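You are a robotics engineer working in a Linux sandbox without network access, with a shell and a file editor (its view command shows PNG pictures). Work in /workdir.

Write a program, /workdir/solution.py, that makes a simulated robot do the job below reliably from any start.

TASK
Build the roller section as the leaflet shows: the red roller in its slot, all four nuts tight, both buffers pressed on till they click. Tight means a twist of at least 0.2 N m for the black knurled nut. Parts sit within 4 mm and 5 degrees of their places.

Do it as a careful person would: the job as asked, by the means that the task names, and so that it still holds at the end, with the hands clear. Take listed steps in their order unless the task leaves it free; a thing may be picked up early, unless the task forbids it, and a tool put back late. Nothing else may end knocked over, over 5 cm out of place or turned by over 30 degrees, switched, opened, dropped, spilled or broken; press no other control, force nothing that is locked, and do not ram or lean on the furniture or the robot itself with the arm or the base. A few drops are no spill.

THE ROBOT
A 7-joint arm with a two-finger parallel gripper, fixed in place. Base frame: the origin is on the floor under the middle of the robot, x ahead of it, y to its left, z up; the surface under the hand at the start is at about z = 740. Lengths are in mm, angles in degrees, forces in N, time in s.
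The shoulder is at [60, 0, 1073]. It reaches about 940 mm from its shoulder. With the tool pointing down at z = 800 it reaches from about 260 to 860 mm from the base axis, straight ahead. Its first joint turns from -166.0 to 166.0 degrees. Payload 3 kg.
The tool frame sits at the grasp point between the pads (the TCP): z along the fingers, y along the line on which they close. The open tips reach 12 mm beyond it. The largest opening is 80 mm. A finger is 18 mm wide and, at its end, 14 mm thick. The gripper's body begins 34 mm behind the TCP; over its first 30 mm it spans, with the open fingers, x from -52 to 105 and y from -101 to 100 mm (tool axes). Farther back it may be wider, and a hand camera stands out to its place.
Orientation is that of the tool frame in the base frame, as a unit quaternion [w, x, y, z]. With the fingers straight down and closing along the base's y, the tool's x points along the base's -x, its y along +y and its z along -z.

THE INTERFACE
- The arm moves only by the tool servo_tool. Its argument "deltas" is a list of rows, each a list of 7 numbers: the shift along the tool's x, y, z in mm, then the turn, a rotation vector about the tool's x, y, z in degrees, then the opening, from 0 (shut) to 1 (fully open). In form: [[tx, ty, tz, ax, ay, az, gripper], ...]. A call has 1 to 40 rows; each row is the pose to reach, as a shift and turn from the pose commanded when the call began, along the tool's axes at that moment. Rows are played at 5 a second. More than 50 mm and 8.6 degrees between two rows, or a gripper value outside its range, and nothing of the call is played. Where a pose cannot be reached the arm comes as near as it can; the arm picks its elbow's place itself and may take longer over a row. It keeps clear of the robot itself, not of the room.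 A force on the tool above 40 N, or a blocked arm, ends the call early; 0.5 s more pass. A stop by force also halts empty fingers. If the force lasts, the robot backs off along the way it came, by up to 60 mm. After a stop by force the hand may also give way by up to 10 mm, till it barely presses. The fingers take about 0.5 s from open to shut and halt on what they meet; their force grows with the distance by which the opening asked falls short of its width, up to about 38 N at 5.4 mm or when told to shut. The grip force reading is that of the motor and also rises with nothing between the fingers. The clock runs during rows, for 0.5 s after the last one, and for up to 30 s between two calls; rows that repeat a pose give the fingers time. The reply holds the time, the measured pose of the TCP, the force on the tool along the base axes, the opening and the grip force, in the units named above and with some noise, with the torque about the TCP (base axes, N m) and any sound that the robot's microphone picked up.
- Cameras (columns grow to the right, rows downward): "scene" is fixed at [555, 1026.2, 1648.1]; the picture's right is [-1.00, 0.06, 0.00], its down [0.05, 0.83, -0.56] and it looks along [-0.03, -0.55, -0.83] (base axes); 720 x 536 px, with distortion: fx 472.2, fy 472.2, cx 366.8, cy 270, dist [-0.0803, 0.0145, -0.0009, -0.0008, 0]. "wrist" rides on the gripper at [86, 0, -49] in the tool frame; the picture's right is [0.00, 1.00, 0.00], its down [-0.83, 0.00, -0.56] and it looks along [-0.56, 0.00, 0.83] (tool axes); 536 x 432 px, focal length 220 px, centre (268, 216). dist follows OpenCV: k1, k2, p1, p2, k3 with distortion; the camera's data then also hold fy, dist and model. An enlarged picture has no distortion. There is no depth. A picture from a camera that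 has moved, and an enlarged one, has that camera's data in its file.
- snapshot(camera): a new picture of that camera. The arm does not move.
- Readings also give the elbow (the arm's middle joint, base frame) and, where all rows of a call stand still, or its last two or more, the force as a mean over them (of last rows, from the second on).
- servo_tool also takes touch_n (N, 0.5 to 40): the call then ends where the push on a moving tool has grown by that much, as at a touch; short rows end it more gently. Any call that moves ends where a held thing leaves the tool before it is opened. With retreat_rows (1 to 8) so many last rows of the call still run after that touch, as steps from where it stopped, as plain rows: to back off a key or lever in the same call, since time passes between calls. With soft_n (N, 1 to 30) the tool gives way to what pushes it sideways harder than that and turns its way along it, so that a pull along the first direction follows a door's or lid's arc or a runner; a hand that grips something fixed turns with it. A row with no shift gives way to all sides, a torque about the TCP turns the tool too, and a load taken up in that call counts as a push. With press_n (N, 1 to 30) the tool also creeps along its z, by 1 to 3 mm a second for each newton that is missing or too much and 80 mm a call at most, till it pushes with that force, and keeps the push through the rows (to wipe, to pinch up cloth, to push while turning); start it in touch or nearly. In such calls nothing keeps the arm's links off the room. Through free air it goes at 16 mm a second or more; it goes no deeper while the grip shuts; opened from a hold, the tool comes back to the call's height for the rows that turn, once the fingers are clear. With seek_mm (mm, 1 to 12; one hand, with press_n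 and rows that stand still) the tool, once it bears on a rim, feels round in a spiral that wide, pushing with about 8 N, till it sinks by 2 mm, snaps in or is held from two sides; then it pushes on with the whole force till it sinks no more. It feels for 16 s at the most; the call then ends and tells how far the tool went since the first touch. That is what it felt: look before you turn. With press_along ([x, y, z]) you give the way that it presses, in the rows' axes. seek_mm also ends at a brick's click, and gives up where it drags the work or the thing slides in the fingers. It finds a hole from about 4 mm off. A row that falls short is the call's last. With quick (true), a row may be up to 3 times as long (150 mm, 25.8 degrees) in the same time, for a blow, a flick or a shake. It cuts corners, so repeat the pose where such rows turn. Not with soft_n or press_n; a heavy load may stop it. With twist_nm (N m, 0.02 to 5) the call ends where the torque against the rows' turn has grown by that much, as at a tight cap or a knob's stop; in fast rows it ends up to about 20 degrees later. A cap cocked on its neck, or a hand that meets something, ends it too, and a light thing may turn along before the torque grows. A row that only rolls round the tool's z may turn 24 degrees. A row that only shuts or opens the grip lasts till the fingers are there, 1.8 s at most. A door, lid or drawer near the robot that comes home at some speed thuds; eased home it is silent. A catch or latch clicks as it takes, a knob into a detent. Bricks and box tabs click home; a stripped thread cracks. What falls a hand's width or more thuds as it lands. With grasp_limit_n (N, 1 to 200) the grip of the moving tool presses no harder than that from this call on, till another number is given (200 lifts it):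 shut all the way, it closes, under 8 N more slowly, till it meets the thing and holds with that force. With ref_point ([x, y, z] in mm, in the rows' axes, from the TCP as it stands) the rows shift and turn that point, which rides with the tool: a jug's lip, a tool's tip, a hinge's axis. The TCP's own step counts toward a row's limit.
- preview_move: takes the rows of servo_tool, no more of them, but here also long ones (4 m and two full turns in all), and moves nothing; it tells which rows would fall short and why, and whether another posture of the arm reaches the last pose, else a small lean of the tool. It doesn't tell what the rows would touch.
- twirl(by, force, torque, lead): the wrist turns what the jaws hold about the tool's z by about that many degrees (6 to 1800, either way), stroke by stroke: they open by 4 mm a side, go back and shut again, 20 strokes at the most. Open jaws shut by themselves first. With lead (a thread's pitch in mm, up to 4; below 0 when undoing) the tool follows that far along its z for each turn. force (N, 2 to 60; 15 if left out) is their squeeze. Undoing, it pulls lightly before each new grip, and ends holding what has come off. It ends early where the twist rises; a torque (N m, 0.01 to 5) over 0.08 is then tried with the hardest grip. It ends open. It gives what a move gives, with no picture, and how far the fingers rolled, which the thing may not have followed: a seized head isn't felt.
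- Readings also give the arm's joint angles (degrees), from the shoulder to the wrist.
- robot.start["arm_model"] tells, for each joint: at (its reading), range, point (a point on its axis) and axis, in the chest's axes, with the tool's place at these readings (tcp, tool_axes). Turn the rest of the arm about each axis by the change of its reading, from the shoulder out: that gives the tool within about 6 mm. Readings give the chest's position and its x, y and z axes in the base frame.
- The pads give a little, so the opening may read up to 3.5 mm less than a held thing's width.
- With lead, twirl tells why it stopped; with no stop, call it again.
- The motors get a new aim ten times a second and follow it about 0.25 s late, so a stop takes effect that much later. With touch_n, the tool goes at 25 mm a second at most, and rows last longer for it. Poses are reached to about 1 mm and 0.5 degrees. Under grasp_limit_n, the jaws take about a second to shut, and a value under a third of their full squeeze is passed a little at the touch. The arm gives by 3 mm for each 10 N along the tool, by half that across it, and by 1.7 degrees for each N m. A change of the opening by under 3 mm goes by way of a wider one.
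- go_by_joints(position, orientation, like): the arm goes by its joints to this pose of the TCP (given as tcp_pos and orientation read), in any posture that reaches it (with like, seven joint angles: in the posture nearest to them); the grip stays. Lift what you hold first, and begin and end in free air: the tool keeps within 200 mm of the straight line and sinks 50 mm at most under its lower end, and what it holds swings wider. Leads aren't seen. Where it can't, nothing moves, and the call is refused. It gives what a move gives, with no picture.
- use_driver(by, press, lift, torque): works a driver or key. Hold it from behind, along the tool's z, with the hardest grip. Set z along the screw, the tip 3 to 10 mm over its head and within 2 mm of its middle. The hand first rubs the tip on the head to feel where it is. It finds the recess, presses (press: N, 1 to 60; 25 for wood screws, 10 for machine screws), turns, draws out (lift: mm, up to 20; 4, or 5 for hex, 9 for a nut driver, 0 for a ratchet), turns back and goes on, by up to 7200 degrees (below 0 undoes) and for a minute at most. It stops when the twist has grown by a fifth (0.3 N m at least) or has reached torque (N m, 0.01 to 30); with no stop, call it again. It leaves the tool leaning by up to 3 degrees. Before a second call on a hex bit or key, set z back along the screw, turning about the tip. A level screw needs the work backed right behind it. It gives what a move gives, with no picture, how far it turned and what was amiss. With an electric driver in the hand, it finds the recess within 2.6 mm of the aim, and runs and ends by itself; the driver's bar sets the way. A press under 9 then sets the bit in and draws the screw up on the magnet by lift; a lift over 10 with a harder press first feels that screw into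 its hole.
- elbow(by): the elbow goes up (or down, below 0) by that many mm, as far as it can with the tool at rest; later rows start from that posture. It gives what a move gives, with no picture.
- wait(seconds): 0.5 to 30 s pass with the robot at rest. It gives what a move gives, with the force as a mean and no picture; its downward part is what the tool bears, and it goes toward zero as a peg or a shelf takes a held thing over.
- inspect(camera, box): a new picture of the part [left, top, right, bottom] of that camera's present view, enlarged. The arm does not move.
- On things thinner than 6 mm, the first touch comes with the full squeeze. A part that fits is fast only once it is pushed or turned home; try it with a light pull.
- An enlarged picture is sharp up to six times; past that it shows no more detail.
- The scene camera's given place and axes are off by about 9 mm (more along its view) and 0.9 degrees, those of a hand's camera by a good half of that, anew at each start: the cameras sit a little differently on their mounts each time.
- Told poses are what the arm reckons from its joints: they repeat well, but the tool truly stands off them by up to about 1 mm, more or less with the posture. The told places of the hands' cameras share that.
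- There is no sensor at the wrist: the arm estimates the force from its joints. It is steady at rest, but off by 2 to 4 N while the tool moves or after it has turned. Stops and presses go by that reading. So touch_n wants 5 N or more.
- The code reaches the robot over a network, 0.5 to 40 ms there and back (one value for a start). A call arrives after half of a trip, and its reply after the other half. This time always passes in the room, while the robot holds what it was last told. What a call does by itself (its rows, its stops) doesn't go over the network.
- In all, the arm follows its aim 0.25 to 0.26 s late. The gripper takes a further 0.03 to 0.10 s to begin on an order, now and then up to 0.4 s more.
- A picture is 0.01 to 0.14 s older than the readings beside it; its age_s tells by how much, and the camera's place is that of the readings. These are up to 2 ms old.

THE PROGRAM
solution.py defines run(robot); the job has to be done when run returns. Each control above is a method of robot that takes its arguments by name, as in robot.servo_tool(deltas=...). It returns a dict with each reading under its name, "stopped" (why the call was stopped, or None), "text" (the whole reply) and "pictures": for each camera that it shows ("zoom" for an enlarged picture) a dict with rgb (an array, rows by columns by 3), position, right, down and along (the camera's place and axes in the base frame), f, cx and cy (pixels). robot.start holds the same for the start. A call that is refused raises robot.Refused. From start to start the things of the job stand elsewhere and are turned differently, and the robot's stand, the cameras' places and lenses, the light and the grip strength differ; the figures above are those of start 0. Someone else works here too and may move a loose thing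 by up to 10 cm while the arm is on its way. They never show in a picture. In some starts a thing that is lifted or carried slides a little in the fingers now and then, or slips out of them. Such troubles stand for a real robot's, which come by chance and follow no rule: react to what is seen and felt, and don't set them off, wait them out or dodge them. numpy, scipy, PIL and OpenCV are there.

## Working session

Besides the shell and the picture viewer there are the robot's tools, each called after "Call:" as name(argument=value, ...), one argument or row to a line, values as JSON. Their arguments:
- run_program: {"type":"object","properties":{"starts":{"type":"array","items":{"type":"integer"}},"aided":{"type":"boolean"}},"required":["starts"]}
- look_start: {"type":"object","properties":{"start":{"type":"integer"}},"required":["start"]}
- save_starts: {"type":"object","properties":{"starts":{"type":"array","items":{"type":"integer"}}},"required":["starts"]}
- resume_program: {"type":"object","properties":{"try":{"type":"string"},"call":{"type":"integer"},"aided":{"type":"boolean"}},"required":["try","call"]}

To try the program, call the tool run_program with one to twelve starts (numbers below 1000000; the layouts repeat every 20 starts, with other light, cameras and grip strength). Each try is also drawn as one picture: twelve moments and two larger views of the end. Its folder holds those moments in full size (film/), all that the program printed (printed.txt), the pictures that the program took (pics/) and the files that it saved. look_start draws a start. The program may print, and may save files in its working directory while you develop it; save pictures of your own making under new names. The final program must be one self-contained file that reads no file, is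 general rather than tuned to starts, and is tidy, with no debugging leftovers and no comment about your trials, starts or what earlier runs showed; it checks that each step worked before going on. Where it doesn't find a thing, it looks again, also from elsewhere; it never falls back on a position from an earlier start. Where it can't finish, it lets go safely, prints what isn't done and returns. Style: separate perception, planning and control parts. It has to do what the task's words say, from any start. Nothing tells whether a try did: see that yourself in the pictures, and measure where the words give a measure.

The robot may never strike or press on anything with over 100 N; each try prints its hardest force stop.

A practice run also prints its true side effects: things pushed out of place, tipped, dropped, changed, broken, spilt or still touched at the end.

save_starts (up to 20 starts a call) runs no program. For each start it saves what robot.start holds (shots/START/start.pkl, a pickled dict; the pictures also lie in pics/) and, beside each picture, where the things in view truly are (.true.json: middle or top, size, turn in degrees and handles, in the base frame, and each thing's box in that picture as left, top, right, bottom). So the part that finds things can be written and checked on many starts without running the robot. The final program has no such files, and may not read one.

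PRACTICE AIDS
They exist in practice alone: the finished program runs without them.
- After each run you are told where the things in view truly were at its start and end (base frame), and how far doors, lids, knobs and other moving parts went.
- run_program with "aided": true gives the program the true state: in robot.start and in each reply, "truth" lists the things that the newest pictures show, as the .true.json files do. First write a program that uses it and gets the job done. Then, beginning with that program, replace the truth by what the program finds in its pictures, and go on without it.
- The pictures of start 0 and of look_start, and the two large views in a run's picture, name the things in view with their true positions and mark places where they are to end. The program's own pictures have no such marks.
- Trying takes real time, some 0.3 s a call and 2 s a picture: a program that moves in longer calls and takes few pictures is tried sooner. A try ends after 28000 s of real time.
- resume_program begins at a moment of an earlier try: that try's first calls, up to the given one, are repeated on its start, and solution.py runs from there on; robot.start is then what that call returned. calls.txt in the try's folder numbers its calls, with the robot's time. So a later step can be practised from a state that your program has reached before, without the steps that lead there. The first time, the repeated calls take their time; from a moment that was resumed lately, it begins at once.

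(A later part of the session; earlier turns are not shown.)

```bash
cd /workdir; cat src/2_planning.py src/3_control.py
```

```text
# ======================================================================================
# Planning
# ======================================================================================

SHOULDER, UPPER_ARM, FOREARM, WRIST_OFFSET, WRIST_HEIGHT = np.array([60.0, 0, 1073]), 326.6, 392.8, 88.0, 207.0
FOREARM_KINK, LINK_RADIUS = 12.1, 65.0
ROLL_MIDDLE, ROLL_RANGE = 225.0, 138.0
DOWN = np.diag([1.0, -1.0, -1.0])


def tool_pose(p, yaw, lean=(0, 0, 0)):
    """The tool pointing down with its x heading along yaw, then tipped by the rotation vector lean."""
    return Pose(p, turn(lean) @ turn(Z * yaw) @ DOWN)


def yaw_and_lean(tool):
    """Undoes tool_pose, counting the yaw so that it runs with the last joint."""
    lean = shortest_turn(-Z, tool.z)
    return wrap(heading(turn(-lean) @ tool.x), heading(tool.p - SHOULDER) + ROLL_MIDDLE), lean


def straight(start, goal, step, turn_step=8.0):
    """Poses from start to goal, eased at both ends, that never take the last joint past its stop."""
    (yaw0, lean0), (yaw1, lean1) = yaw_and_lean(start), yaw_and_lean(goal)
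    angle = np.hypot(yaw1 - yaw0, np.linalg.norm(lean1 - lean0))
    need = max(np.linalg.norm(goal.p - start.p) / step, angle / turn_step)
    count = int(np.ceil(need)) + 2 if need > 1 else 1
    k = np.arange(count) + 0.5
    shares = np.cumsum(np.minimum(np.minimum(k, count - k), 2))
    return [tool_pose(start.p + s * (goal.p - start.p), yaw0 + s * (yaw1 - yaw0), lean0 + s * (lean1 - lean0))
            for s in shares / shares[-1]]


def posture(tool):
    """Elbow, wrist and the last joint's distance from its middle, with the elbow up; None if out of reach."""
    flange = tool.p - WRIST_HEIGHT * tool.z
    forearm = unit(flange - SHOULDER)
    for _ in range(3):
        outward = unit(forearm - (forearm @ tool.z) * tool.z)
        wrist = flange - WRIST_OFFSET * outward
        span, way = np.linalg.norm(wrist - SHOULDER), unit(wrist - SHOULDER)
        if span > UPPER_ARM + FOREARM - 12:
            return None
        hinge = unit(np.cross(way, Z))
        lift = np.degrees(np.arccos((UPPER_ARM ** 2 + span ** 2 - FOREARM ** 2) / (2 * UPPER_ARM * span)))
        elbow = SHOULDER + UPPER_ARM * turn(hinge * lift) @ way
        forearm = turn(-hinge * FOREARM_KINK) @ unit(wrist - elbow)
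    return elbow, wrist, wrap(heading(tool.R.T @ outward) - ROLL_MIDDLE)


@functools.cache
def hand_skin(opening):
    """Points on the hand in the tool's axes, and the room that each of them should keep."""
    body = [Solid.spanning(Pose(), *span).skin(7 if span[1][2] > -60 else 16) for span in HAND_BODY]
    fingers = np.vstack([solid.skin(4) for solid in finger_solids(Pose(), opening)])
    points = np.vstack([*body, fingers])
    return points, np.where(np.arange(len(points)) < len(points) - len(fingers), 2.5, 0.5)


class World:
    """What is known of the bench: the frame, the leaflet, the wooden holders and the parts."""

    def __init__(self, frame, leaflet):
        self.frame, self.leaflet, self.wood = frame, leaflet, None
        self.loose, self.fitted, self.phantoms, self.failed_grasps = [], [], [], []

    def solids(self, without=None):
        parts = [solid for part in self.loose + self.fitted if part is not without and part.seen > 0.72
                 for solid in part.solids()]
        return frame_solids(self.frame) + leaflet_solids(self.leaflet) + parts

    def gaps(self, points, solids):
        """Each point's distance from the bench and the solids; only small distances are exact."""
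        gaps = points[:, 2] - self.frame.p[2]
        middle = points.mean(axis=0)
        radius = np.linalg.norm(points - middle, axis=1).max() + 20
        for solid in solids:
            if solid.distance(middle[None])[0] < radius:
                gaps = np.minimum(gaps, solid.distance(points))
        return gaps

    def credit(self, part):
        """How much to believe in a part: less where a close look has shown nothing before."""
        misses = sum(other.kind is part.kind and np.linalg.norm(other.pose.p - part.pose.p) < 30 for other in self.phantoms)
        return part.seen - 0.3 * misses

    def has_room_for(self, part):
        """Whether a part could be there: not inside the frame, and not afloat."""
        fixed = frame_solids(self.frame) + [solid for other in self.fitted for solid in other.solids()]
        lowest = part.corners()[:, 2].min() - self.frame.p[2]
        resting = lowest < 24 or self.gaps(part.corners(), fixed).min() < 5
        core = part.pose(0.75 * part.kind.faces[0].corners) - Z * np.clip(lowest, -10, 0)
        return resting and np.mean(self.gaps(core, fixed) < -2.5) < 0.05

    def on_frame(self, point):
        return (abs(self.frame.local(point)[..., :2]) < PLATE_HALF).all(axis=-1)

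    def clearance(self, tool, opening, solids):
        """The room to spare round the hand and the arm; below zero where the pose is not to be taken."""
        arm = posture(tool)
        if arm is None or abs(arm[2]) > ROLL_RANGE:
            return -np.inf
        joints = (SHOULDER, arm[0], arm[1], tool.p - WRIST_HEIGHT * tool.z)
        links = np.vstack([np.linspace(a, b, 15) for a, b in zip(joints, joints[1:])])
        skin, keep = hand_skin(round(opening))
        points = tool(skin)
        gaps = self.gaps(points, solids)
        if self.wood:
            gaps = np.minimum(gaps, self.wood.distance(points))
        return min((gaps - keep).min(), leaflet_solids(self.leaflet)[0].distance(links).min() - LINK_RADIUS)

    def open_approach(self, tool, opening, solids):
        """Whether the hand can come to the pose along its own axis."""
        return all(self.clearance(backed(tool, by), opening, solids) > 0 for by in (0, 12, 35, STANDOFF))

    def route(self, start, goal, opening, load=None):
        """Poses to pass on the way from start to goal. load is a carried part, posed in the tool's axes."""
        solids = self.solids()

        def room(tool):
            gap = self.clearance(tool, opening, solids)
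            return min(gap, self.gaps(tool(load.corners()), solids).min()) if load else gap

        needed = min(8, room(start) - 1, room(goal) - 1)
        turning_place = self.frame.p - 40 * self.leaflet.y
        detours = [[], [Pose(turning_place, start.R)], [Pose(turning_place, goal.R)]]
        if load and load.kind in (NUT, BUFFER):
            detours = self.ways_round_frame(start, goal) + detours
        low, high = sorted((start.p[2], goal.p[2]))
        for height, detour in itertools.product((high, high + 40, low + 100, low, high + 100, high + 220), detours):
            stops = [start, *[Pose((*place.p[:2], height), place.R) for place in (start, *detour, goal)], goal]
            if all(room(tool) >= needed for a, b in zip(stops, stops[1:]) for tool in straight(a, b, 25)):
                return [b for a, b in zip(stops, stops[1:]) if apart(a, b) > 0.01]
        raise Trouble('there is no clear way for the arm')

    def ways_round_frame(self, start, goal):
        """Detours that keep a small part from being carried over the rollers, where no finger could follow it."""
        line = self.frame.local(np.linspace(start.p, goal.p, 30))
        if not (abs(line[:, :2]) < (STUD_X - 20, PLATE_HALF[1] + 20)).all(axis=1).any():
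            return []
        y = np.sign(line[-1, 1]) * (PLATE_HALF[1] + 55)
        return [[Pose(self.frame((line[0, 0], y, 0)), first.R), Pose(self.frame((line[-1, 0], y, 0)), second.R)]
                for first, second in ((start, goal), (start, start), (goal, goal))]


STANDOFF = 70.0


def backed(tool, by):
    return tool.shifted(-by * tool.z)


def apart(a, b, lever=57.0):
    """How far two poses differ in mm, with their turn counted at the end of a lever."""
    return np.linalg.norm(a.p - b.p) + lever * np.radians(np.linalg.norm(rotvec(a.R.T @ b.R)))


class Seat:
    """Where a part belongs, and how far above that it first meets the frame."""

    def __init__(self, name, kind, pose, entry):
        self.name, self.kind, self.pose, self.entry = name, kind, pose, entry
        self.part = Part(kind, pose.shifted(-Z * NUT_TRAVEL) if kind is NUT else pose, 1.0)

    def holds(self, part):
        """Whether the part, as it was seen, is in this place."""
        off = np.linalg.norm(part.corners() - self.part.corners(), axis=1).max()
        return part.seen > 0.8 * self.kind.proof and off < 3.5


def plan_seats(world, red_slot):
    """The leaflet's steps in order; the bar farther from the leaflet goes on first."""
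    frame = world.frame
    sides = (-1, 1) if frame.local(world.leaflet.p)[1] > 0 else (1, -1)
    nut_z = RAIL_TOP + 2 * BAR.half[2] + NUT.half[2] + NUT_TRAVEL
    groups = (
        ('roller', [(RED_ROLLER if k == red_slot else GREY_ROLLER, (x, 0, AXLE_Z)) for k, x in enumerate(SLOTS)], 29),
        ('bar', [(BAR, (0, side * RAIL_Y, RAIL_TOP + BAR.half[2])) for side in sides], STUD_TOP - RAIL_TOP),
        ('nut', [(NUT, (x, side * RAIL_Y, nut_z)) for side in sides for x in (-STUD_X, STUD_X)], 4.5),
        ('buffer', [(BUFFER, (PIN_X, side * PIN_Y, BLOCK_TOP + BUFFER.half[2])) for side in sides], PIN_TOP - BLOCK_TOP))
    return [Seat(f'{name} {number}', kind, frame @ Pose(place), entry)
            for name, places, entry in groups for number, (kind, place) in enumerate(places, 1)]


class Hold:
    """A way to grip a part: the tool's pose in the part's axes, the width between the pads, and its cost."""

    def __init__(self, width, rise, along=0, pitch=0, lean=0, cost=0, yaw=0, tipped=0):
        def tool(side_lean):
            return Pose(X * along, turn(X * (tipped + side_lean)) @ turn(Y * pitch)) @ tool_pose(Z * rise, yaw)

        self.width, self.tool, self.closed = width, tool(lean), tool(0)
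        self.cost = cost + abs(lean) + abs(pitch) / 4


# A roller is held by its hubs. A bar is held half a slot off its middle, so that a finger fits between two drums.
ROLLER_HOLDS = [Hold(74, 18.5, lean=lean, cost=3 * abs(lean)) for lean in (0, 3, -3)]
CARRYING_HOLDS = {
    GREY_ROLLER: ROLLER_HOLDS,
    RED_ROLLER: ROLLER_HOLDS,
    BAR: [Hold(16, 10, along, lean=lean, cost=cost) for along, cost in ((-32, 0), (32, 8)) for lean in (0, 3, -3, 6, -6)],
    NUT: [Hold(26, rise, pitch=pitch, cost=rise) for rise in (12.5, 14) for pitch in (0, 10, -10, 20, -20)],
    BUFFER: [Hold(24, 16, pitch=pitch) for pitch in (0, 10, -10, 20, -20)]
            + [Hold(24, rise, pitch=pitch, cost=20) for rise in (6, 12) for pitch in (45, -45, 55, -55)]}
BAR_END_HOLDS = [Hold(width, rise + shallow, along, pitch, lean, shallow, tipped=tipped)
                 for width, rise, tipped in ((16, 8, 0), (8, 11, 90)) for shallow in (0, 2, 4) for along in (-189, 189)
                 for pitch in (0, 12, -12, 24, -24) for lean in (0, 7, -7, 14, -14, 21, -21)]


def symmetries(kind):
    """The turns that leave a part looking as it did."""
    if kind is BAR:
        return [Pose(R=turn(180 * axis)) for axis in (0 * X, X, Y, Z)]
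    flips = (0,) if kind is BUFFER else (0, 180)
    return [Pose(R=turn(X * flip) @ turn(np.eye(3)[kind.round_axis] * spin))
            for flip in flips for spin in range(0, 360, 15)]


def ranked(kind, pose, holds, now):
    """The (tool pose, hold) pairs for a part at pose, the least awkward first."""
    options, yaw_now = [], yaw_and_lean(now)[0]
    for symmetry, hold in itertools.product(symmetries(kind), holds):
        tool = pose @ symmetry @ hold.tool
        if tool.z[2] < -0.55:
            yaw, lean = yaw_and_lean(tool)
            roll = abs(yaw - heading(tool.p - SHOULDER) - ROLL_MIDDLE)
            cost = hold.cost + np.linalg.norm(lean) + abs(yaw - yaw_now) / 60 + max(0, roll - 100) / 3
            options.append((cost, tool, hold))
    return [option[1:] for option in sorted(options, key=lambda option: option[0])]


class Grasp:
    def __init__(self, tool, hold, opening):
        self.tool, self.hold, self.opening = tool, hold, opening


def grasps(world, part, holds, now, was=None):
    """Yields the grasps that the hand has room for. A part that is only imagined there gives its real self as was."""
    solids = world.solids(without=was or part)
    spares = (7,) if part.kind is NUT else (6,) if part.kind in ROLLERS else (16, 9)

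    def failures(option):
        return sum(apart(option[0], failed) < 5 for failed in world.failed_grasps)

    for tool, hold in sorted(ranked(part.kind, part.pose, holds, now), key=failures):
        for opening in hold.width + np.array(spares, float):
            if world.open_approach(tool, opening, solids) and body_clears(tool, part):
                yield Grasp(tool, hold, opening)
                break


def body_clears(tool, part):
    skin, keep = hand_skin(FULL_OPENING)
    return part.solids()[0].distance(tool(skin[keep > 1])).min() > 2


class Grip:
    """How a part sits in the hand: a hold as it was measured."""

    def __init__(self, kind, tool, width):
        self.kind, self.tool, self.width, self.cost = kind, tool, width, 0

    release = property(lambda self: min(self.width + 9, FULL_OPENING))

    def load(self):
        return Part(self.kind, self.tool.inverse())


def plan_placing(world, seat, grip, now, was=None):
    """The tool's pose that brings the gripped part to its seat, or None."""
    solids, above = world.solids(without=was), {BAR: 8, NUT: 1, BUFFER: 1}.get(seat.kind, 3.5)
    opening = min(grip.release + 5, FULL_OPENING)
    for tool, _ in ranked(seat.kind, seat.pose, [grip], now):
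        if all(world.clearance(tool.shifted(Z * rise), opening, solids) > 0 for rise in (above, 40)):
            return tool
    return None


def plan_pick(world, part, seat, now, was=None):
    """A grasp from which the part can go straight to its seat, or None."""
    usable = {}
    for grasp in grasps(world, part, CARRYING_HOLDS[part.kind], now, was):
        if grasp.hold not in usable:
            grip = Grip(part.kind, grasp.hold.closed, grasp.hold.width)
            usable[grasp.hold] = plan_placing(world, seat, grip, now, was or part)
        if usable[grasp.hold]:
            return grasp
    return None


def plan_making_way(world, roller_seat, bar_seat, now):
    """The tool's pose at which a squeeze of the drum slides a seated roller away from the bar's side, or None."""
    tool = plan_placing(world, roller_seat, Grip(roller_seat.kind, tool_pose(Z * 28, 0), DRUM_LENGTH), now)
    return tool and tool.shifted(1.4 * unit(level(world.frame.p - bar_seat.pose.p)))


def plan_pull(world, bar, seat, now):
    """For a bar that the hand cannot take by its middle: a grasp of one end, and the tool's poses that pull it
    lengthwise into the open and, if it stands on edge, tip it over. None if there is no such way."""
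    solids, on_edge = world.solids(without=bar), abs(bar.pose.z[2]) < 0.7
    for grasp in itertools.islice(grasps(world, bar, BAR_END_HOLDS, now), 6):
        way = bar.pose.x * np.sign(bar.pose.local(grasp.tool.p)[0])
        out, lifted = unit(level(way)), grasp.tool.shifted(Z * 2)
        for distance in range(0, 300, 15):
            pulled, tool = bar.pose.shifted(out * distance), lifted.shifted(out * distance)
            if world.clearance(tool, grasp.hold.width, solids) < 0:
                break
            lying = Part(BAR, upright((*pulled.p[:2], world.frame.p[2] + BAR.half[2]), heading(out)) if on_edge else pulled)
            if distance < 30 or not plan_pick(world, Part(BAR, lying.pose.shifted(-15 * out)), seat, now, bar):
                continue
            if not on_edge:
                return grasp, [lifted, tool]
            tip = tool(Z * 11)
            for rise, roll in itertools.product((20, 26, 34), (40, -40)):
                rolled = tool.turned(way * (roll + rotvec_about(way, tool.z, -Z)), tip).shifted(Z * rise)
                if world.clearance(rolled, grasp.opening, solids) > 0:
                    return grasp, [lifted, tool, tool.shifted(Z * rise), rolled]
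    return None


def rotvec_about(axis, a, b):
    return shortest_turn(a - axis * (a @ axis), b - axis * (b @ axis)) @ axis


def within_reach(tool):
    """The pose, drawn towards the robot as far as is needed to reach it with ease."""
    outward = unit(level(tool.p - SHOULDER))
    nearer = (tool.shifted(-outward * by) for by in range(0, 400, 10))
    return next((pose for pose in nearer if posture(pose.shifted(outward * 10))), tool)


def overview_poses(frame, second):
    """High places from which the hand camera sees the whole bench, looking towards the robot or away from it."""
    inward = unit(level(SHOULDER - frame.p))
    places = ((-200, 90), (280, 130), (40, 150)) if second else ((0, -10), (-260, -30), (290, 50))
    points = [frame((x, 0, 340)) + inward * offset for x, offset in places]
    return [within_reach(tool_pose(p, heading(p - SHOULDER) + (180 if second else 335))) for p in points]


def calibration_poses(frame):
    """Low places over both ends of the frame, with the hand turned two ways."""
    yaw = wrap(heading(frame.x), heading(frame.p - SHOULDER) + 270)
    yaw += 0 if abs(yaw - heading(frame.p - SHOULDER) - 270) < 90 else 180
    poses = []
    for end, turned in ((-1, 0), (-1, -90), (1, -90), (1, 0)):
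        tool = tool_pose(frame((150 * end, 0, 185)), yaw + turned)
        poses.append(tool.shifted(-25 * tool.x))
    return poses


def inspection_poses(world, part, now):
    """Two places from which the hand camera sees a part well."""
    middle = part.pose.p
    axis = part.pose.x if part.kind is BAR else world.frame.x
    yaw = min((wrap(heading(axis) + flip, heading(middle - SHOULDER) + 260) for flip in (0, 180)),
              key=lambda angle: abs(angle - heading(middle - SHOULDER) - 260))
    solids, poses = world.solids(), []
    for side in (-80, 10):
        over = middle + bearing(yaw) * (100 if part.kind is BAR else 0) + side * world.leaflet.y
        options = [tool_pose(over + Z * rise + unit(level(SHOULDER - over)) * pull, yaw)
                   for pull in (0, 50, 100, 160) for rise in (115, 160, 220)]
        poses += itertools.islice((tool for tool in options if world.clearance(tool, FULL_OPENING, solids) > 12), 1)
    return poses

# ======================================================================================
# Control
# ======================================================================================

ROLL_STEP, STROKE = 23.9, 167.0
# The pads slip on a nut at about 0.0145 N m for each N of grip, so this grip tightens it well without harm.
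WINDING_GRIP, FULL_GRIP = 30, 200


class Arm:
    """Moves the tool and keeps the latest readings. pose is where the tool is, aim where it was last told to be."""

    def __init__(self, robot):
        self.robot = robot
        self.opening, self.clicked = robot.start['gripper_width'], False
        self.note(robot.start)

    def note(self, reply):
        w, x, y, z = reply['orientation']
        self.aim = self.pose = self.reading = Pose(reply['tcp_pos'], Rotation.from_quat([x, y, z, w]).as_matrix())
        self.width, self.elbow = reply['gripper_width'], np.array(reply['elbow'])
        self.stopped = reply['stopped']
        for sound in re.findall(r'snap|click|pop', ' '.join(re.findall(r'heard:.*', reply['text']))):
            self.clicked = sound != 'pop'

    def play(self, poses, **guards):
        """Plays the poses as rows and tells whether nothing stopped them."""
        while poses:
            rows = []
            for pose in poses[:40]:
                row = [*self.aim.local(pose.p), *rotvec(self.aim.R.T @ pose.R), min(self.opening / FULL_OPENING, 1)]
                if np.linalg.norm(row[3:6]) > 170:
                    break
                rows.append([float(value) for value in row])
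            self.note(self.robot.servo_tool(deltas=rows, **guards))
            if self.stopped:
                return False
            last, poses = poses[len(rows) - 1], poses[len(rows):]
            if apart(self.pose, last) < 1.8:
                self.aim = last.shifted(0.25 * (self.pose.p - last.p)).turned(0.25 * rotvec(self.pose.R @ last.R.T))
        return True

    def move(self, *stops, step=45.0, rest=1):
        """Goes through free air by way of the stops, and rests for so many rows at the last."""
        poses = [pose for a, b in zip((self.aim, *stops), stops) for pose in straight(a, b, step)]
        if not self.play(poses + [stops[-1]] * rest):
            raise Trouble(f'a move was stopped: {self.stopped}')
        if apart(self.pose, stops[-1]) > 12:
            raise Trouble('a move fell short')

    def settle(self, goal):
        """Goes to goal as exactly as the arm can."""
        for _ in range(2):
            self.move(goal, step=15, rest=2)
            if apart(self.pose, goal) < 1.2:
                break

    def feel(self, goal, step, force):
        """Goes towards goal till it meets that force, and tells how far short of it the tool stayed."""
        self.play(straight(self.aim, goal, step) + [goal], touch_n=force)
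        return np.linalg.norm(goal.p - self.pose.p)

    def set_fingers(self, opening):
        self.opening = opening
        self.play([self.aim] * 3, grasp_limit_n=FULL_GRIP)

    def press(self, force, **search):
        """Pushes straight down with that force."""
        self.play([self.aim] * 8, press_n=force, press_along=(self.aim.R.T @ -Z).tolist(), **search)

    def wind(self, start, opening, gently=False):
        """One clockwise stroke of the wrist: grips at start, turns, opens and turns back. Returns how far it
        turned and, for a gentle stroke, whether the pads rode up on the knurls of a nut that would not follow."""
        self.opening, slipped = 0, False
        self.play([start] * 3, grasp_limit_n=WINDING_GRIP)
        if gently:
            widths = [self.width]
            while len(widths) < 20 and not slipped:
                self.roll([3])
                widths.append(self.width)
                slipped = min(widths[-2:]) - min(widths) > 0.25
        else:
            self.roll([*np.arange(ROLL_STEP, STROKE, ROLL_STEP), STROKE], twist_nm=1.0)
        turned, self.opening = wrap(heading(start.x) - heading(self.aim.x), 90), opening
        if not self.roll([0, *np.linspace(0, -turned, int(abs(turned) / ROLL_STEP) + 2)]):
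            raise Trouble(f'a move was stopped: {self.stopped}')
        return turned, slipped

    def roll(self, angles, **guards):
        return self.play([self.aim @ Pose(R=turn(Z * angle)) for angle in angles], **guards)

    def raise_elbow(self):
        """Brings the elbow back up if it has drifted to the side."""
        model = posture(self.pose)
        if model and model[0][2] - self.elbow[2] > 6:
            self.note(self.robot.elbow(by=float(model[0][2] - self.elbow[2])))


class Eyes:
    """Takes pictures with the scene camera and the hand camera."""

    def __init__(self, robot, arm):
        self.robot, self.arm = robot, arm
        self.scene = Camera('scene', robot.start['pictures']['scene'])
        self.wrist = Camera('wrist', robot.start['pictures']['wrist'])
        self.wrist.learn_mount(self.wrist.picture, arm.reading)
        self.bench = np.array([r * bearing(a) + Z * BENCH_Z for r in range(500, 950, 30) for a in range(-60, 90, 3)])

    def view(self, camera, picture, weight=1.0):
        if camera.on_hand:
            camera.learn_mount(picture, self.arm.reading)
            self.arm.pose = camera.tool_at(picture)
        hand = hand_solids(self.arm.pose, self.arm.width)
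        blockers = hand[:1] + hand[len(HAND_BODY):] if camera.on_hand else hand
        return View(camera, picture, told_pose(picture), blockers, weight)

    def look(self, camera):
        view = self.view(camera, self.robot.snapshot(camera=camera.name)['pictures'][camera.name])
        view.balance(self.bench)
        return view

    def zoom(self, camera, points, weight=1.0):
        """An enlarged view of the points and a little round them, in a list that is empty if they are out of sight."""
        told = (self.arm.pose @ camera.mount).shifted(camera.offset) if camera.on_hand else told_pose(camera.picture)
        whole = View(camera, camera.picture, told, [])
        points = points[whole.shows(points)]
        if not len(points):
            return []
        pixels, border = whole.project(points), 14 * whole.scale(points)[:, None]
        low, high = (pixels - border).min(axis=0), (pixels + border).max(axis=0)
        size = whole.size * np.clip(((high - low) / whole.size).max(), 1 / 5.5, 1)
        corner = np.clip((low + high - size) / 2, 0, whole.size - size)
        box = [int(value) for value in (*corner, *(corner + size))]
        return [self.view(camera, self.robot.inspect(camera=camera.name, box=box)['pictures']['zoom'], weight)]
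```

```bash
cd /workdir; cat src/4_job.py
```

```text
# ======================================================================================
# The job
# ======================================================================================

HIGH_Z, ATTEMPTS = 1110.0, 8
BAR_SEARCH = 0.9 * np.array([0 * X, Y, -Y, X, -X])


class Job:
    def __init__(self, robot):
        self.troubles = (Trouble, robot.Refused)
        self.arm = Arm(robot)
        self.eyes = Eyes(robot, self.arm)
        self.world, self.grip, self.picked_at = None, None, None
        self.seats, self.started, self.way_made_for = [], None, None
        self.surveys, self.misses = 0, collections.Counter()

    # ---- Getting to know the bench ----

    def begin(self):
        """Finds the frame and the leaflet, reads the leaflet and trues up both cameras on the frame."""
        arm, eyes = self.arm, self.eyes
        arm.opening = FULL_OPENING
        arm.move(Pose((*arm.pose.p[:2], max(HIGH_Z, arm.pose.p[2])), arm.pose.R))
        frame = self.find_frame()
        eyes.bench = frame(grid(np.arange(-450, 450, 20), np.arange(-140, 200, 20), (0,)))
        views, leaflet = [], None
        for second in (False, True):
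            views += self.overview(frame, second)
            frame = spot_frame(views[-3], Chart(frame, (300, 300), 4)) or frame
            frame, seen = true_up_wrist(views, frame)
            leaflet = find_leaflet(views, Chart(frame, (500, 500), 6))
            if leaflet and seen > 0.6:
                break
        else:
            raise Trouble('the frame and the leaflet could not both be made out')
        self.world = World(frame, leaflet)
        red_slot = self.read_leaflet()
        close = []
        for tool in calibration_poses(frame):
            self.travel(tool)
            end = np.sign(frame.local(tool.p)[0])
            close += [eyes.look(eyes.wrist), *eyes.zoom(eyes.wrist, frame(end * grid((110, 215), (-55, 55), (0,)) + Z * 40))]
        self.world.frame, seen = true_up_wrist(views + close, frame)
        if seen < 0.6:
            raise Trouble('the frame could not be measured')
        self.seats = plan_seats(self.world, red_slot)
        self.true_up_scene()
        self.take_stock(views + [eyes.look(eyes.scene)])

    def find_frame(self):
        """Looks for the frame with the scene camera, and failing that with the hand camera from several places."""
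        arm, eyes = self.arm, self.eyes
        chart = Chart(upright((400, 0, BENCH_Z)), (700, 1000), 6)
        for azimuth in (None, 0, 40, -40, 80, -80):
            if azimuth is not None:
                arm.move(tool_pose(SHOULDER * X + 520 * bearing(azimuth) + Z * HIGH_Z, azimuth + 180))
            for camera in (eyes.scene, eyes.wrist):
                frame = spot_frame(eyes.look(camera), chart)
                if frame:
                    return frame
        raise Trouble('the frame is nowhere to be seen')

    def overview(self, frame, second):
        views = []
        for tool in overview_poses(frame, second):
            self.travel(tool)
            views.append(self.eyes.look(self.eyes.wrist))
        return views

    def true_up_scene(self):
        eyes, frame = self.eyes, self.world.frame
        self.travel(overview_poses(frame, False)[0])
        views = [eyes.look(eyes.scene)]
        aim_scene(views[0], frame)
        for end in (-1, 1):
            views += eyes.zoom(eyes.scene, frame(grid((30 * end, 225 * end), (-66, 66), (0, 50))))
        true_up_scene(views, frame)

    def read_leaflet(self):
        eyes, leaflet = self.eyes, self.world.leaflet
        panel = leaflet @ SHEET @ Pose(TOP_VIEW_MIDDLE)
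        corners = panel(grid(*[(-half, half) for half in TOP_VIEW_HALF], (0,)))
        for back, rise in ((230, 200), (260, 240), (200, 170)):
            place = panel.p - back * leaflet.y + Z * rise
            self.travel(tool_pose(place, heading(place - SHOULDER) + 345))
            for camera in (eyes.wrist, eyes.scene):
                slot = read_red_slot(eyes.zoom(camera, corners), leaflet)
                if slot is not None:
                    return slot
        raise Trouble('the leaflet could not be read')

    def take_stock(self, views):
        """Notes where the loose parts and the wooden holders are."""
        world = self.world
        chart = Chart(world.frame, (560, 340), 3)
        world.loose = []
        for kind in KINDS:
            missing = kind.count - sum(part.kind is kind for part in world.fitted)
            world.loose += find_parts(views, kind, missing, chart, world)
        world.wood = Wood([view for view in views if view.camera.on_hand], chart, world.solids())

    def survey(self):
        """Looks over the whole bench again, every other time from other places."""
        self.surveys += 1
        views = self.overview(self.world.frame, self.surveys % 2 == 0)
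        self.world.leaflet = find_leaflet(views, Chart(self.world.frame, (500, 500), 6)) or self.world.leaflet
        self.take_stock(views + [self.eyes.look(self.eyes.scene)])

    # ---- Moving about ----

    def travel(self, goal, step=45):
        arm = self.arm
        load = self.grip and self.grip.load()
        stops = self.world.route(arm.pose, goal, max(arm.width, arm.opening), load) if self.world else [goal]
        if stops:
            arm.move(*stops, step=min(step, 30) if load else step)
        arm.raise_elbow()

    def close_views(self, part):
        """Enlarged views of a part from where the hand is; a bar gets a whole view and one for each end."""
        eyes, corners = self.eyes, part.corners()
        if part.kind is not BAR:
            return eyes.zoom(eyes.wrist, corners)
        return [eyes.look(eyes.wrist), *[view for end in bar_ends(part) for view in eyes.zoom(eyes.wrist, end)]]

    def locate(self, part, doubt):
        """The part as it is seen from where the hand is. The scene camera only helps with a bar's slope."""
        views = self.close_views(part)
        for end in bar_ends(part) if part.kind is BAR else ():
            views += self.eyes.zoom(self.eyes.scene, end, weight=0.03)
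        return refit(views, part.kind, part.pose, doubt, self.world.solids(), WIDE)

    def inspect(self, part):
        """The part as it is seen from two places close by, or None."""
        world, views = self.world, []
        self.arm.opening = FULL_OPENING
        for tool in inspection_poses(world, part, self.arm.pose):
            self.travel(tool)
            views += self.close_views(part)
        found = measure(views, part, world.solids(without=part)) if views else None
        if not found or found.seen < part.kind.proof:
            return None
        found.views = views
        return found

    # ---- Picking up ----

    def fetch(self, seat):
        """Gets a part for the seat into the hand, or at least into a better place."""
        arm, world = self.arm, self.world
        if not any(part.kind is seat.kind for part in world.loose):
            self.survey()
        parts = [part for part in world.loose if part.kind is seat.kind]
        if not parts:
            raise Trouble(f'no loose {seat.kind.name} is in sight')
        parts = [part for part in parts if world.on_frame(part.pose.p)] or parts
        parts.sort(key=lambda part: world.leaflet.local(part.pose.p)[1])
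        part = next((part for part in parts if plan_pick(world, squared(part, 25), seat, arm.pose)), parts[0])
        self.examine(part)
        grasp = plan_pick(world, part, seat, arm.pose)
        if grasp:
            self.grasp(part, grasp)
            world.loose.remove(part)
            self.grip, self.picked_at = Grip(part.kind, grasp.hold.closed, grasp.hold.width), arm.pose
            arm.move(arm.pose.shifted(Z * 25), step=10)
            arm.move(arm.pose.shifted(Z * 60), step=20)
        elif part.kind is BAR:
            self.pull_clear(part, seat)
        else:
            self.forget(part.kind)
            raise Trouble(f'the hand has no room to take the {part.kind.name}')

    def examine(self, part):
        """Measures a loose part from close by."""
        found = self.inspect(part)
        if not found:
            self.world.phantoms.append(part)
            self.lose_track(part)
        part.pose, part.seen, part.views = found.pose, found.seen, found.views

    def forget(self, kind):
        """Drops what is known of the loose parts of a kind, so that they will be looked for again."""
        self.world.loose = [part for part in self.world.loose if part.kind is not kind]

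    def lose_track(self, part):
        self.forget(part.kind)
        raise Trouble(f'the {part.kind.name} is not where it was')

    def grasp(self, part, grasp):
        """Goes down to the part, takes a last look and grips it."""
        arm = self.arm
        self.travel(backed(grasp.tool, STANDOFF))
        arm.opening = grasp.opening
        tool = arm.feel(backed(grasp.tool, 24), 20, 10) < 3 and self.last_look(part, grasp.tool)
        there = tool and arm.feel(tool, 4, 7) < 2.5
        if there:
            arm.set_fingers(0)
        if not there or abs(arm.width - grasp.hold.width) > 3.8:
            self.world.failed_grasps.append(grasp.tool)
            arm.set_fingers(grasp.opening)
            arm.move(backed(grasp.tool, STANDOFF), step=20)
            self.lose_track(part)

    def last_look(self, part, tool):
        """The grasp corrected by one more picture, or None if the part has gone."""
        view, solids = self.eyes.look(self.eyes.wrist), self.world.solids(without=part)
        if refit([view], part.kind, part.pose, (1.5, 1.5, 0.3), solids, NARROW).seen < 0.8 * part.kind.proof:
            return None
        found = refit(part.views + [view], part.kind, part.pose, (3, 3, 0.3), solids, NARROW)
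        return tool.shifted(found.pose.p - part.pose.p)

    def pull_clear(self, bar, seat):
        """Pulls a bar out by its end to where its middle can be gripped."""
        arm = self.arm
        plan = plan_pull(self.world, bar, seat, arm.pose)
        if not plan:
            self.forget(BAR)
            raise Trouble('the hand has no room to take the bar')
        grasp, stops = plan
        self.grasp(bar, grasp)
        try:
            for stop in stops:
                if arm.feel(stop, 5, 15) > 6:
                    raise Trouble('the bar caught on something')
        finally:
            arm.set_fingers(grasp.opening + 8)
            arm.move(arm.pose.shifted(Z * STANDOFF), step=20)
            self.survey()

    # ---- Putting in ----

    def measure_grip(self):
        """Sees how the part sits in the fingers now."""
        arm, grip = self.arm, self.grip
        if arm.width < grip.width / 2:
            raise Trouble(f'the {grip.kind.name} has left the fingers')
        found = self.locate(Part(grip.kind, arm.pose @ grip.tool.inverse()), (0.7, 4, 2))
        if found.seen < 0.6 * grip.kind.proof:
            self.put_back()
            raise Trouble(f'the {grip.kind.name} cannot be made out in the fingers')
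        grip.tool = found.pose.inverse() @ arm.pose

    def line_up(self, seat):
        """Brings the part over its seat, and returns the tool's pose that would seat it."""
        arm, rise, goal = self.arm, Z * (seat.entry + 7), None
        for _ in range(5):
            earlier, goal = goal, plan_placing(self.world, seat, self.grip, arm.pose)
            if not goal:
                self.put_back()
                raise Trouble(f'the {seat.kind.name} sits badly in the fingers')
            if apart(arm.pose, goal.shifted(rise)) > 30:
                self.travel(goal.shifted(rise + Z * 35))
                if arm.feel(goal.shifted(rise), 10, 10) > 10:
                    self.put_back()
                    raise Trouble(f'something is in the way over the place of {seat.name}')
            arm.settle(goal.shifted(rise))
            if earlier and apart(earlier, goal, max(seat.kind.half)) < 2:
                return goal
            self.measure_grip()
        raise Trouble(f'the {seat.kind.name} keeps shifting in the fingers')

    def place(self, seat):
        """Lowers the part into its seat and lets go."""
        goal = self.line_up(seat)
        lower = {BAR: self.lower_bar, NUT: self.lower_nut, BUFFER: self.lower_buffer}.get(seat.kind, self.lower_roller)
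        if not lower(goal, seat):
            self.misses[seat] += 1
            self.arm.move(goal.shifted(Z * (seat.entry + 10)), step=8)
            raise Trouble(f'{seat.name} did not go down into its place')
        self.let_go()

    def lower_roller(self, goal, seat):
        return self.arm.feel(goal.shifted(Z * 12), 5, 7) < 3 and self.arm.feel(goal, 2, 7) < 4

    def lower_bar(self, goal, seat):
        """Goes down onto the studs, aiming a little differently after each miss, and then on past the hubs."""
        arm, frame = self.arm, self.world.frame
        goal = goal.shifted(frame.R @ BAR_SEARCH[self.misses[seat] % len(BAR_SEARCH)])
        if arm.feel(goal.shifted(Z * 10), 2, 7) > 2:
            return False
        self.measure_grip()
        holes = seat.pose.local((arm.pose @ self.grip.tool.inverse())([X * STUD_X, -X * STUD_X]))
        if holes[:, 2].max() > seat.entry - 4:
            return False
        outward = 0.6 * unit(level(seat.pose.p - frame.p))
        arm.feel(goal.shifted(outward + Z * 9), 1, 7)
        arm.feel(goal.shifted(outward + Z * 4), 1, 7)
        return True

    def make_way(self, bar_seat):
        """Slides each roller away from the bar's side, or else the bar may come to rest on its hub."""
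        arm = self.arm
        seats = [seat for seat in self.seats if seat.kind in ROLLERS]
        for seat in sorted(seats, key=lambda seat: np.linalg.norm(seat.pose.p - arm.pose.p)):
            arm.opening = FULL_OPENING
            tool = plan_making_way(self.world, seat, bar_seat, arm.pose)
            if tool:
                self.travel(tool, step=20)
                arm.set_fingers(0)
                missing = abs(arm.width - DRUM_LENGTH) > 5
                arm.set_fingers(FULL_OPENING)
                if missing:
                    self.world.fitted.remove(seat.part)
                    self.lose_track(seat.part)
        arm.move(arm.aim.shifted(Z * 45), step=20)
        self.way_made_for = bar_seat

    def lower_nut(self, goal, seat):
        if self.arm.feel(goal, 1.5, 6) > 2.5:
            self.arm.press(8, seek_mm=4)
        return self.arm.pose.p[2] - goal.p[2] < 2.5

    def lower_buffer(self, goal, seat):
        """Slips the buffer over its pin. It is let go before it clicks, since a rigid grip could work it loose."""
        arm, rise = self.arm, 7
        arm.clicked = False
        if arm.feel(goal.shifted(Z * rise), 1.5, 7) > 6:
            arm.press(8, seek_mm=4)
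        return arm.pose.p[2] - goal.p[2] < rise + 6

    def let_go(self):
        self.arm.set_fingers(self.grip.release)
        self.grip = None
        self.arm.move(self.arm.pose.shifted(Z * 20), self.arm.pose.shifted(Z * 60), step=15)

    def put_back(self):
        """Sets the held part down where it was taken from."""
        kind = self.grip.kind
        self.travel(self.picked_at.shifted(Z * STANDOFF))
        self.arm.feel(self.picked_at, 3, 7)
        self.let_go()
        self.forget(kind)

    # ---- Making fast ----

    def find_on_post(self, seat, over):
        """From the tool pose over, sees that the nut or buffer is on its stud or pin, and how high it still sits."""
        self.travel(over)
        found = self.locate(Part(seat.kind, seat.part.pose.shifted(Z * 4)), (0.7, 4, 3))
        off = found.pose.p - seat.part.pose.p
        self.started = seat if found.seen > 0.8 * seat.kind.proof and np.linalg.norm(level(off)) < 3 else None
        if not self.started:
            self.forget(seat.kind)
            raise Trouble(f'{seat.name} is not on its post')
        return off[2]

    def tighten(self, seat):
        """Runs the nut down its whole thread, and turns on till the fingers have slipped on it three times."""
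        arm, opening = self.arm, 2 * NUT.half[0] + 6
        down = tool_pose(seat.part.pose.p + Z * 11, heading(seat.pose.p - SHOULDER) + ROLL_MIDDLE + 105)
        height = self.find_on_post(seat, down.shifted(Z * 52))
        left, slips = np.clip(height + 1.5, 0, NUT_TRAVEL), 0
        arm.opening = opening
        arm.settle(down.shifted(Z * 21))
        if arm.feel(down.shifted(Z * left), 3, 7) > 2.5:
            arm.move(down.shifted(Z * 67), step=15)
            raise Trouble(f'the fingers do not fit round {seat.name}')
        gently = False
        for _ in range(30):
            turned, slipped = arm.wind(down.shifted(Z * max(left - 0.3, 0)), opening, gently)
            left, slips = left - THREAD_PITCH * turned / 360, (slips + 1) * slipped
            gently = slipped or (left < -0.5 and not gently)
            if slips == 3 or left < -4:
                break
        arm.move(arm.aim.shifted(Z * 20), arm.aim.shifted(Z * 60), step=15)
        turned_past_the_end = left < -4 and height < 2
        if slips < 3 and not turned_past_the_end:
            raise Trouble(f'{seat.name} did not come tight')

    def press_home(self, seat):
        """Presses on the buffer's top with shut fingers till it clicks."""
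        arm = self.arm
        top = tool_pose(seat.pose.p + Z * (BUFFER.half[2] + TIP), heading(seat.pose.p - SHOULDER) + ROLL_MIDDLE + 45)
        self.find_on_post(seat, top.shifted(Z * 45))
        arm.set_fingers(0)
        arm.feel(top.shifted(Z * 12), 5, 7)
        arm.feel(top.shifted(-Z * 4), 1.5, 12)
        for force in (18, 28):
            if not arm.clicked:
                arm.press(force)
        arm.move(top.shifted(Z * 15), top.shifted(Z * 45), step=15)
        arm.set_fingers(FULL_OPENING / 2)
        if not arm.clicked:
            raise Trouble(f'{seat.name} did not click')

    def check(self, seat):
        """Looks whether the part is in its place, and if it does not seem so, looks again from elsewhere."""
        found = self.locate(seat.part, (2, 2, 3))
        if not seat.holds(found):
            found = self.inspect(seat.part)
        if not found or not seat.holds(found):
            self.forget(seat.kind)
            if found and seat is not self.started:
                self.world.loose.append(found)
            raise Trouble(f'{seat.name} is not in its place')
        self.world.fitted.append(seat.part)

    def install(self, seat):
        """Fetches a part and puts it in; one that is already on its stud or pin is only made fast."""
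        if seat.kind is BAR and seat is not self.way_made_for:
            self.make_way(seat)
        if seat is not self.started:
            for _ in range(3):
                if not self.grip:
                    self.fetch(seat)
            if not self.grip:
                raise Trouble(f'the {seat.kind.name} could not be taken up')
            self.place(seat)
        if seat.kind is NUT:
            self.tighten(seat)
        elif seat.kind is BUFFER:
            self.press_home(seat)
        self.check(seat)

    def recover(self):
        """After trouble: notes whether the part is still held, and gets the hand into the open."""
        arm = self.arm
        arm.set_fingers(arm.opening)
        if self.grip and arm.width < self.grip.width / 2:
            self.forget(self.grip.kind)
            self.grip = None
        lowest = BENCH_Z + 130
        if arm.pose.p[2] < lowest:
            arm.feel(Pose((*arm.pose.p[:2], lowest), arm.pose.R), 10, 25)

    def pending(self):
        return [seat for seat in self.seats if seat.part not in self.world.fitted]

    def build(self):
        try:
            self.begin()
        except self.troubles as trouble:
            print(f'looking round: {trouble}')
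            self.begin()
        failures = collections.Counter()
        while self.pending():
            seat = self.pending()[0]
            try:
                self.install(seat)
            except self.troubles as trouble:
                print(f'{seat.name}: {trouble}')
                self.recover()
                failures[seat] += 1
                if failures[seat] == ATTEMPTS:
                    raise Trouble(f'{seat.name} could not be fitted') from trouble

    def withdraw(self):
        """Sets down whatever is still held and takes the hand away from the work."""
        try:
            if self.grip:
                self.put_back()
            if self.world:
                self.travel(overview_poses(self.world.frame, False)[0])
        except self.troubles:
            if self.grip:
                self.arm.feel(Pose((*self.arm.pose.p[:2], BENCH_Z), self.arm.pose.R), 5, 7)
                self.arm.set_fingers(self.grip.release)
            self.arm.feel(self.arm.pose.shifted(Z * 100), 10, 25)


def run(robot):
    job = Job(robot)
    try:
        job.build()
        print('The roller section is built.')
    except job.troubles as trouble:
        print(f'Stopped: {trouble}. Not done: {", ".join(seat.name for seat in job.pending()) or "everything"}.')
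    finally:
        job.withdraw()
```

```bash
cd /workdir; cat dev/f1.py; cat dev/load.py; cat dev/mk.sh; cat dev/rec.py; cat dev/tr.sh; cat dev/ed.py; ls runs | tail -30
```

```text
from load import *
import types,itertools
def go(n):
    st=pickle.load(open(f'/workdir/shots/{n}/start.pkl','rb')); st.setdefault('stopped',None)
    F=trueframe(90 if n%20 in(1,7,14) else 135)
    rb=types.SimpleNamespace(start=st,snapshot=lambda camera:st)
    arm=Arm(rb); eyes=Eyes(rb,arm); v=eyes.look(eyes.scene)
    chart=Chart(upright((400,0,BENCH_Z)),(700,1000),6)
    out=f'{n} cam {v.pose.p.round()} tcp {arm.pose.p.round()} '
    for score,pose in itertools.islice(chart.matches([v],FRAME_PATTERN,np.arange(0,360,4),(50,50)),3):
        p2,seen=align([v],PLAIN_FRAME,pose.nudged,(15,15,0.1,0.1,0.1,3),frame_solids,(14,10,7,4))
        out+=' | %.2f %.2f %4.0f %4.0f'%(score,seen,np.linalg.norm(p2.p-F.p),wrap(heading(p2.x)-heading(F.x)))
    return out
if __name__=='__main__':
    from multiprocessing import Pool
    with Pool(2) as p:
        for o in p.imap(go,[63,24]+list(range(1000,1058))): print(o)
import pickle,glob,cv2,os,sys,numpy as np
sys.path.insert(0,'/workdir/dev')
np.set_printoptions(precision=2,suppress=True,linewidth=200)
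def src():
    g={}
    for f in sorted(glob.glob('/workdir/src/[0-9]*.py')): exec(compile(open(f).read(),f,'exec'),g)
    return g
def load(run):
    "log with the pictures put back"
    run=run if '/' in run else glob.glob(f'/workdir/runs/{run}*')[0]
    log=pickle.load(open(run+'/log.pkl','rb'))
    files=sorted(glob.glob(run+'/pics/*.png'))
    files=[f for f in files if not os.path.basename(f).startswith('000')]
    n0=sum(len(r['pictures']) for _,_,r in log[1:]); files=files[len(files)-n0:]
    for k,p in log[0][2]['pictures'].items():
        f=f'{run}/pics/000_{k}.png'
        if os.path.exists(f): p['rgb']=cv2.imread(f)[...,::-1].copy()
    it=iter(files)
    for n,kw,r in log[1:]:
        for k,p in r['pictures'].items():
            f=next(it); assert f.endswith(k+'.png'),(f,k); p['rgb']=cv2.imread(f)[...,::-1].copy(); p['file']=f
    return log
G=src(); globals().update({k:v for k,v in G.items() if not k.startswith('__')})
def toolof(r):
    w,x,y,z=r['orientation']; return Pose(r['tcp_pos'],Rotation.from_quat([x,y,z,w]).as_matrix())
def trueframe(ang=135): return upright(turn(Z*(ang-90))@np.array([705,-85,740.]),ang)
def draw(view,items,reach=1.5,solids=(),up=1):
    "items: (pose,faces)"
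    im=np.clip(view.rgb[...,::-1],0,255).astype(np.uint8).copy()
    if up!=1: im=cv2.resize(im,None,fx=up,fy=up)
    for pose,faces in items:
        t=Trace(view,pose,faces,solids,reach)
        pts=np.vstack([t.outline(pose,f)[0] for f in faces]); 
        if len(pts):
            pts=pose(pts); pts=pts[view.shows(pts,solids)]
            for p in (view.project(pts)+.5)*up-.5: cv2.circle(im,tuple((p*16).astype(int)),12,(0,0,255),-1,cv2.LINE_AA,4)
        e=t.misfit(pose,0)
        for p,k in zip((t.targets+.5)*up-.5,e): cv2.circle(im,tuple((p*16).astype(int)),12,(0,255,0) if abs(k)<4 else (255,0,255),-1,cv2.LINE_AA,4)
    return im
def all_views(log,cams=None,bench=None):
    learn=cams is None
    if learn:
        cams={k:Camera(k,log[0][2]['pictures'][k]) for k in('scene','wrist')}; cams['wrist'].learn_mount(cams['wrist'].picture,toolof(log[0][2]))
    D={}; last=log[0][2]; tool=toolof(last)
    for i,(n,kw,r) in enumerate(log):
        if 'tcp_pos' in r: last=r; tool=toolof(r)
        if n in('snapshot','inspect'):
            cam=cams[kw['camera']]; pic=list(r['pictures'].values())[0]
            if cam.on_hand:
                if learn: cam.learn_mount(pic,toolof(last))
                tool=cam.tool_at(pic)
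            hs=hand_solids(tool,last['gripper_width'])
            v=View(cam,pic,told_pose(pic), [hs[0]]+hs[-6:] if cam.name=='wrist' else hs)
            v.file=pic['file']; v.zoom=n=='inspect'; v.i=i; v.tool=tool; v.width=last['gripper_width']
            if n=='snapshot': v.balance(bench)
            D[i]=v
    return cams,D
class _U(pickle.Unpickler):
    def persistent_load(s,n): return None if n=='REC' else G[n]
def state(run,n=None):
    "the Job's dict as saved at call n (default the last)"
    run=run if '/' in run else glob.glob(f'/workdir/runs/{run}*')[0]
    fs={int(f.split('_')[-1][:-4]):f for f in glob.glob(run+'/state_*.pkl')}
    n=max(k for k in fs if n is None or k<=n)
    import types
    return types.SimpleNamespace(**_U(open(fs[n],'rb')).load())
def replay(run,n=None):
    "state, views by call number (with the run's own calibration), log"
    st=state(run,n); log=load(run)
    _,D=all_views(log,{'scene':st.eyes.scene,'wrist':st.eyes.wrist},st.eyes.bench)
    return st,D,log
def sheet(ims,out='/tmp/a.png',cols=3,size=(536,432)):
    ims=[cv2.resize(i,size,interpolation=cv2.INTER_AREA) for i in ims]
    while len(ims)%cols: ims.append(0*ims[0])
    cv2.imwrite(out,np.vstack([np.hstack(ims[k:k+cols]) for k in range(0,len(ims),cols)]))
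#!/bin/bash
# usage: dev/mk.sh [run call] [stop_after_n_seats]
cd /workdir; ./build.sh dev/rec.py
if [ -n "$1" ] && [ "$1" != "-" ]; then echo "RESUME = ('$1', $2)" >> solution.py; fi
if [ -n "$3" ]; then cat >> solution.py <<F
_inst0 = Job.install
def _inst(self, seat):
    if len(self.world.fitted) >= $3: _save(self); raise SystemError('dev stop')
    return _inst0(self, seat)
Job.install = _inst
F
fi
python3 -c "import ast;ast.parse(open('/workdir/solution.py').read())"


# ---- dev recorder ----
import pickle as _pk, time as _time, traceback as _tb
np.set_printoptions(precision=2, suppress=True, linewidth=200)
_STD = ('clock', 'tcp_pos', 'orientation', 'force', 'moment', 'gripper_width', 'gripper_force', 'joint angles', 'elbow', 'chest position', 'chest axes')
_trace = open('trace.txt', 'w'); _print = print
def print(*a, **k):
    _print(*a, file=_trace, flush=True); _print(*a) if not str(a[0]).startswith(('   ', '~')) else None
class _Rec:
    def __init__(s, robot):
        s._r = robot; s.start = robot.start; s.Refused = robot.Refused; s.log = [('start', {}, s._slim(robot.start))]; s.t0 = _time.time()
    def _slim(s, r):
        r = dict(r); r['pictures'] = {k: {a: b for a, b in v.items() if a != 'rgb'} for k, v in r.get('pictures', {}).items()}; return r
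    def __getattr__(s, name):
        f = getattr(s._r, name)
        def call(**kw):
            r = f(**kw); s.log.append((name, kw, s._slim(r)))
            if name not in ('snapshot', 'inspect'):
                ex = [l for l in r['text'].split('\n') if l.split(':')[0] not in _STD and not l.startswith('joints allow') and not l.startswith('truth')]
                q = r.get('joint angles', [0] * 7)
                print(f"   #{len(s.log)-1} {name[:5]} n={len(kw.get('deltas', []))} { {k: v for k, v in kw.items() if k != 'deltas'} or ''} p={r.get("tcp_pos")} F={r.get("force")} M={r.get("moment")[2]} w={r.get('gripper_width')} q3={q[2]:.0f} q7={q[6]:.0f} t={r.get('clock')} {ex or ''}")
            return r
        return call
_run = run
def run(robot):
    global REC
    REC = _Rec(robot)
    try: _run(REC)
    except Exception: print(_tb.format_exc())
    finally:
        _pk.dump(REC.log, open('log.pkl', 'wb')); print('real time', _time.time() - REC.t0)


def _spy(name, show):
    f = globals()[name]
    def g(*a, **k):
        t = _time.time(); r = f(*a, **k)
        try: print('~', name, show(r, *a), '(%.1fs)' % (_time.time() - t))
        except Exception as e: print('~', name, 'spy', repr(e))
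        return r
    globals()[name] = g
def _pp(p): return f'{p.kind.name} {p.pose.p} x{p.pose.x} z{p.pose.z} seen {p.seen:.2f}'
def _pg(g): return g and f'tool {g.tool.p} yaw/lean {yaw_and_lean(g.tool)} open {g.opening} w {g.hold.width}'
_spy('find_parts', lambda r, *a: ''.join('\n~     ' + _pp(p) for p in r))
_spy('measure', lambda r, *a: _pp(r))
_spy('plan_pick', lambda r, *a: _pg(r))
_spy('plan_pull', lambda r, *a: r and (_pg(r[0]), [s.p for s in r[1]]))
_spy('fit_frame', lambda r, v, *a: (r[0].p, heading(r[0].x), r[1], v[0].camera.correction.p, rotvec(v[0].camera.correction.R)))
_spy('find_leaflet', lambda r, *a: r and (r.p, heading(r.x)))
def _spym(name, after=None):
    f = getattr(Job, name)
    def g(self, *a, **k):
        print('~ ==', name, getattr(a[0], 'name', '') if a else '', 'real %.0f' % (_time.time() - REC.t0)); r = f(self, *a, **k)
        if after: print('~', name, after(self))
        return r
    setattr(Job, name, g)
for _n in ('fetch', 'place', 'tighten', 'survey', 'pull_clear', 'put_back', 'recover', 'make_way', 'press_home'): _spym(_n)
_loc = Job.locate
def _locate(self, part, doubt):
    pose = part.pose; f = _loc(self, part, doubt)
    if not self.grip: print('~ locate', part.kind.name, f and (pose.local(f.pose.p), rotvec(pose.R.T @ f.pose.R), round(f.seen, 2)))
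    return f
Job.locate = _locate
_ll = Job.last_look
def _last(self, part, tool):
    t = _ll(self, part, tool); print('~ last look', t and t.p - tool.p); return t
Job.last_look = _last
_spym('measure_grip', lambda j: (j.grip.tool.inverse().p, rotvec(DOWN @ j.grip.tool.R.T), 'part', (j.arm.pose @ j.grip.tool.inverse()).p))

# state pickles for resuming
class _P(_pk.Pickler):
    def persistent_id(s, o):
        if isinstance(o, _Rec): return 'REC'
        if isinstance(o, type) and globals().get(o.__name__) is o and o.__name__ in _CLS: return o.__name__
        if isinstance(o, View): return 'Z'
        if isinstance(o, Kind): return next(k for k, v in globals().items() if v is o)
class _U(_pk.Unpickler):
    def persistent_load(s, n): return globals()[n]
_CLS = {k for k, v in list(globals().items()) if isinstance(v, type) and v.__module__ == Job.__module__}
_fetch0, _begin0, _tight0 = Job.fetch, Job.begin, Job.tighten
RESUME = None
def _save(job):
    n = len(REC.log) - 1 + (RESUME[1] if RESUME else 0)
    with open(f'state_{n}.pkl', 'wb') as f: _P(f).dump({k: v for k, v in job.__dict__.items() if k != 'troubles'})
    print('~ state', n)
def _fetch(self, seat):
    _save(self); return _fetch0(self, seat)
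def _begin(self):
    if not RESUME: return _begin0(self)
def _init(self, robot, _i=Job.__init__):
    if not RESUME: return _i(self, robot)
    import glob as _g
    self.__dict__.update(_U(open(_g.glob(f'/workdir/runs/{RESUME[0]}/state_{RESUME[1]}.pkl')[0], 'rb')).load())
    self.troubles = (Trouble, robot.Refused)
    self.arm.clicked = False
Job.fetch, Job.begin, Job.__init__ = _fetch, _begin, _init
#!/bin/bash
# dev/tr.sh run from-pattern lines
f=$(ls -d /workdir/runs/$1*|head -1)/trace.txt
sed -n "/$2/,\$p" $f | grep -v "== measure_grip" | grep -v "^~ find_parts" | sed -e "s/np.float64//g; s/array//g; s/'mean force: [^']*'//; s/\[\] *$//; s/{'touch_n': \([0-9]*\)}/T\1/; s/ q3=[-0-9]* q7=[-0-9]*//; s/\([0-9]\.[0-9][0-9]\)[0-9]*/\1/g; s/  */ /g" | cut -c1-${4:-190} | head -${3:-80}
def edit(f,*pairs):
    f='/workdir/'+f
    s=open(f).read()
    for a,b in pairs:
        assert s.count(a)==1,(f,a,s.count(a))
        s=s.replace(a,b)
    open(f,'w').write(s)
def between(f,a,b,new):
    f='/workdir/'+f
    s=open(f).read()
    assert s.count(a)==1,(a,s.count(a))
    i=s.index(a); j=s.index(b,i) if b else len(s)
    open(f,'w').write(s[:i]+new+s[j:])
019_start38
020_start21
020_start24
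020_start26
020_start28
020_start30
020_start31
020_start32
020_start34
020_start37
020_start42
020_start47
021_start47
022_start47
023_start47
024_start25
025_start25
026_start47
027_start44
027_start49
027_start53
027_start55
027_start56
027_start58
027_start59
027_start60
027_start62
027_start63
027_start65
027_start67
```

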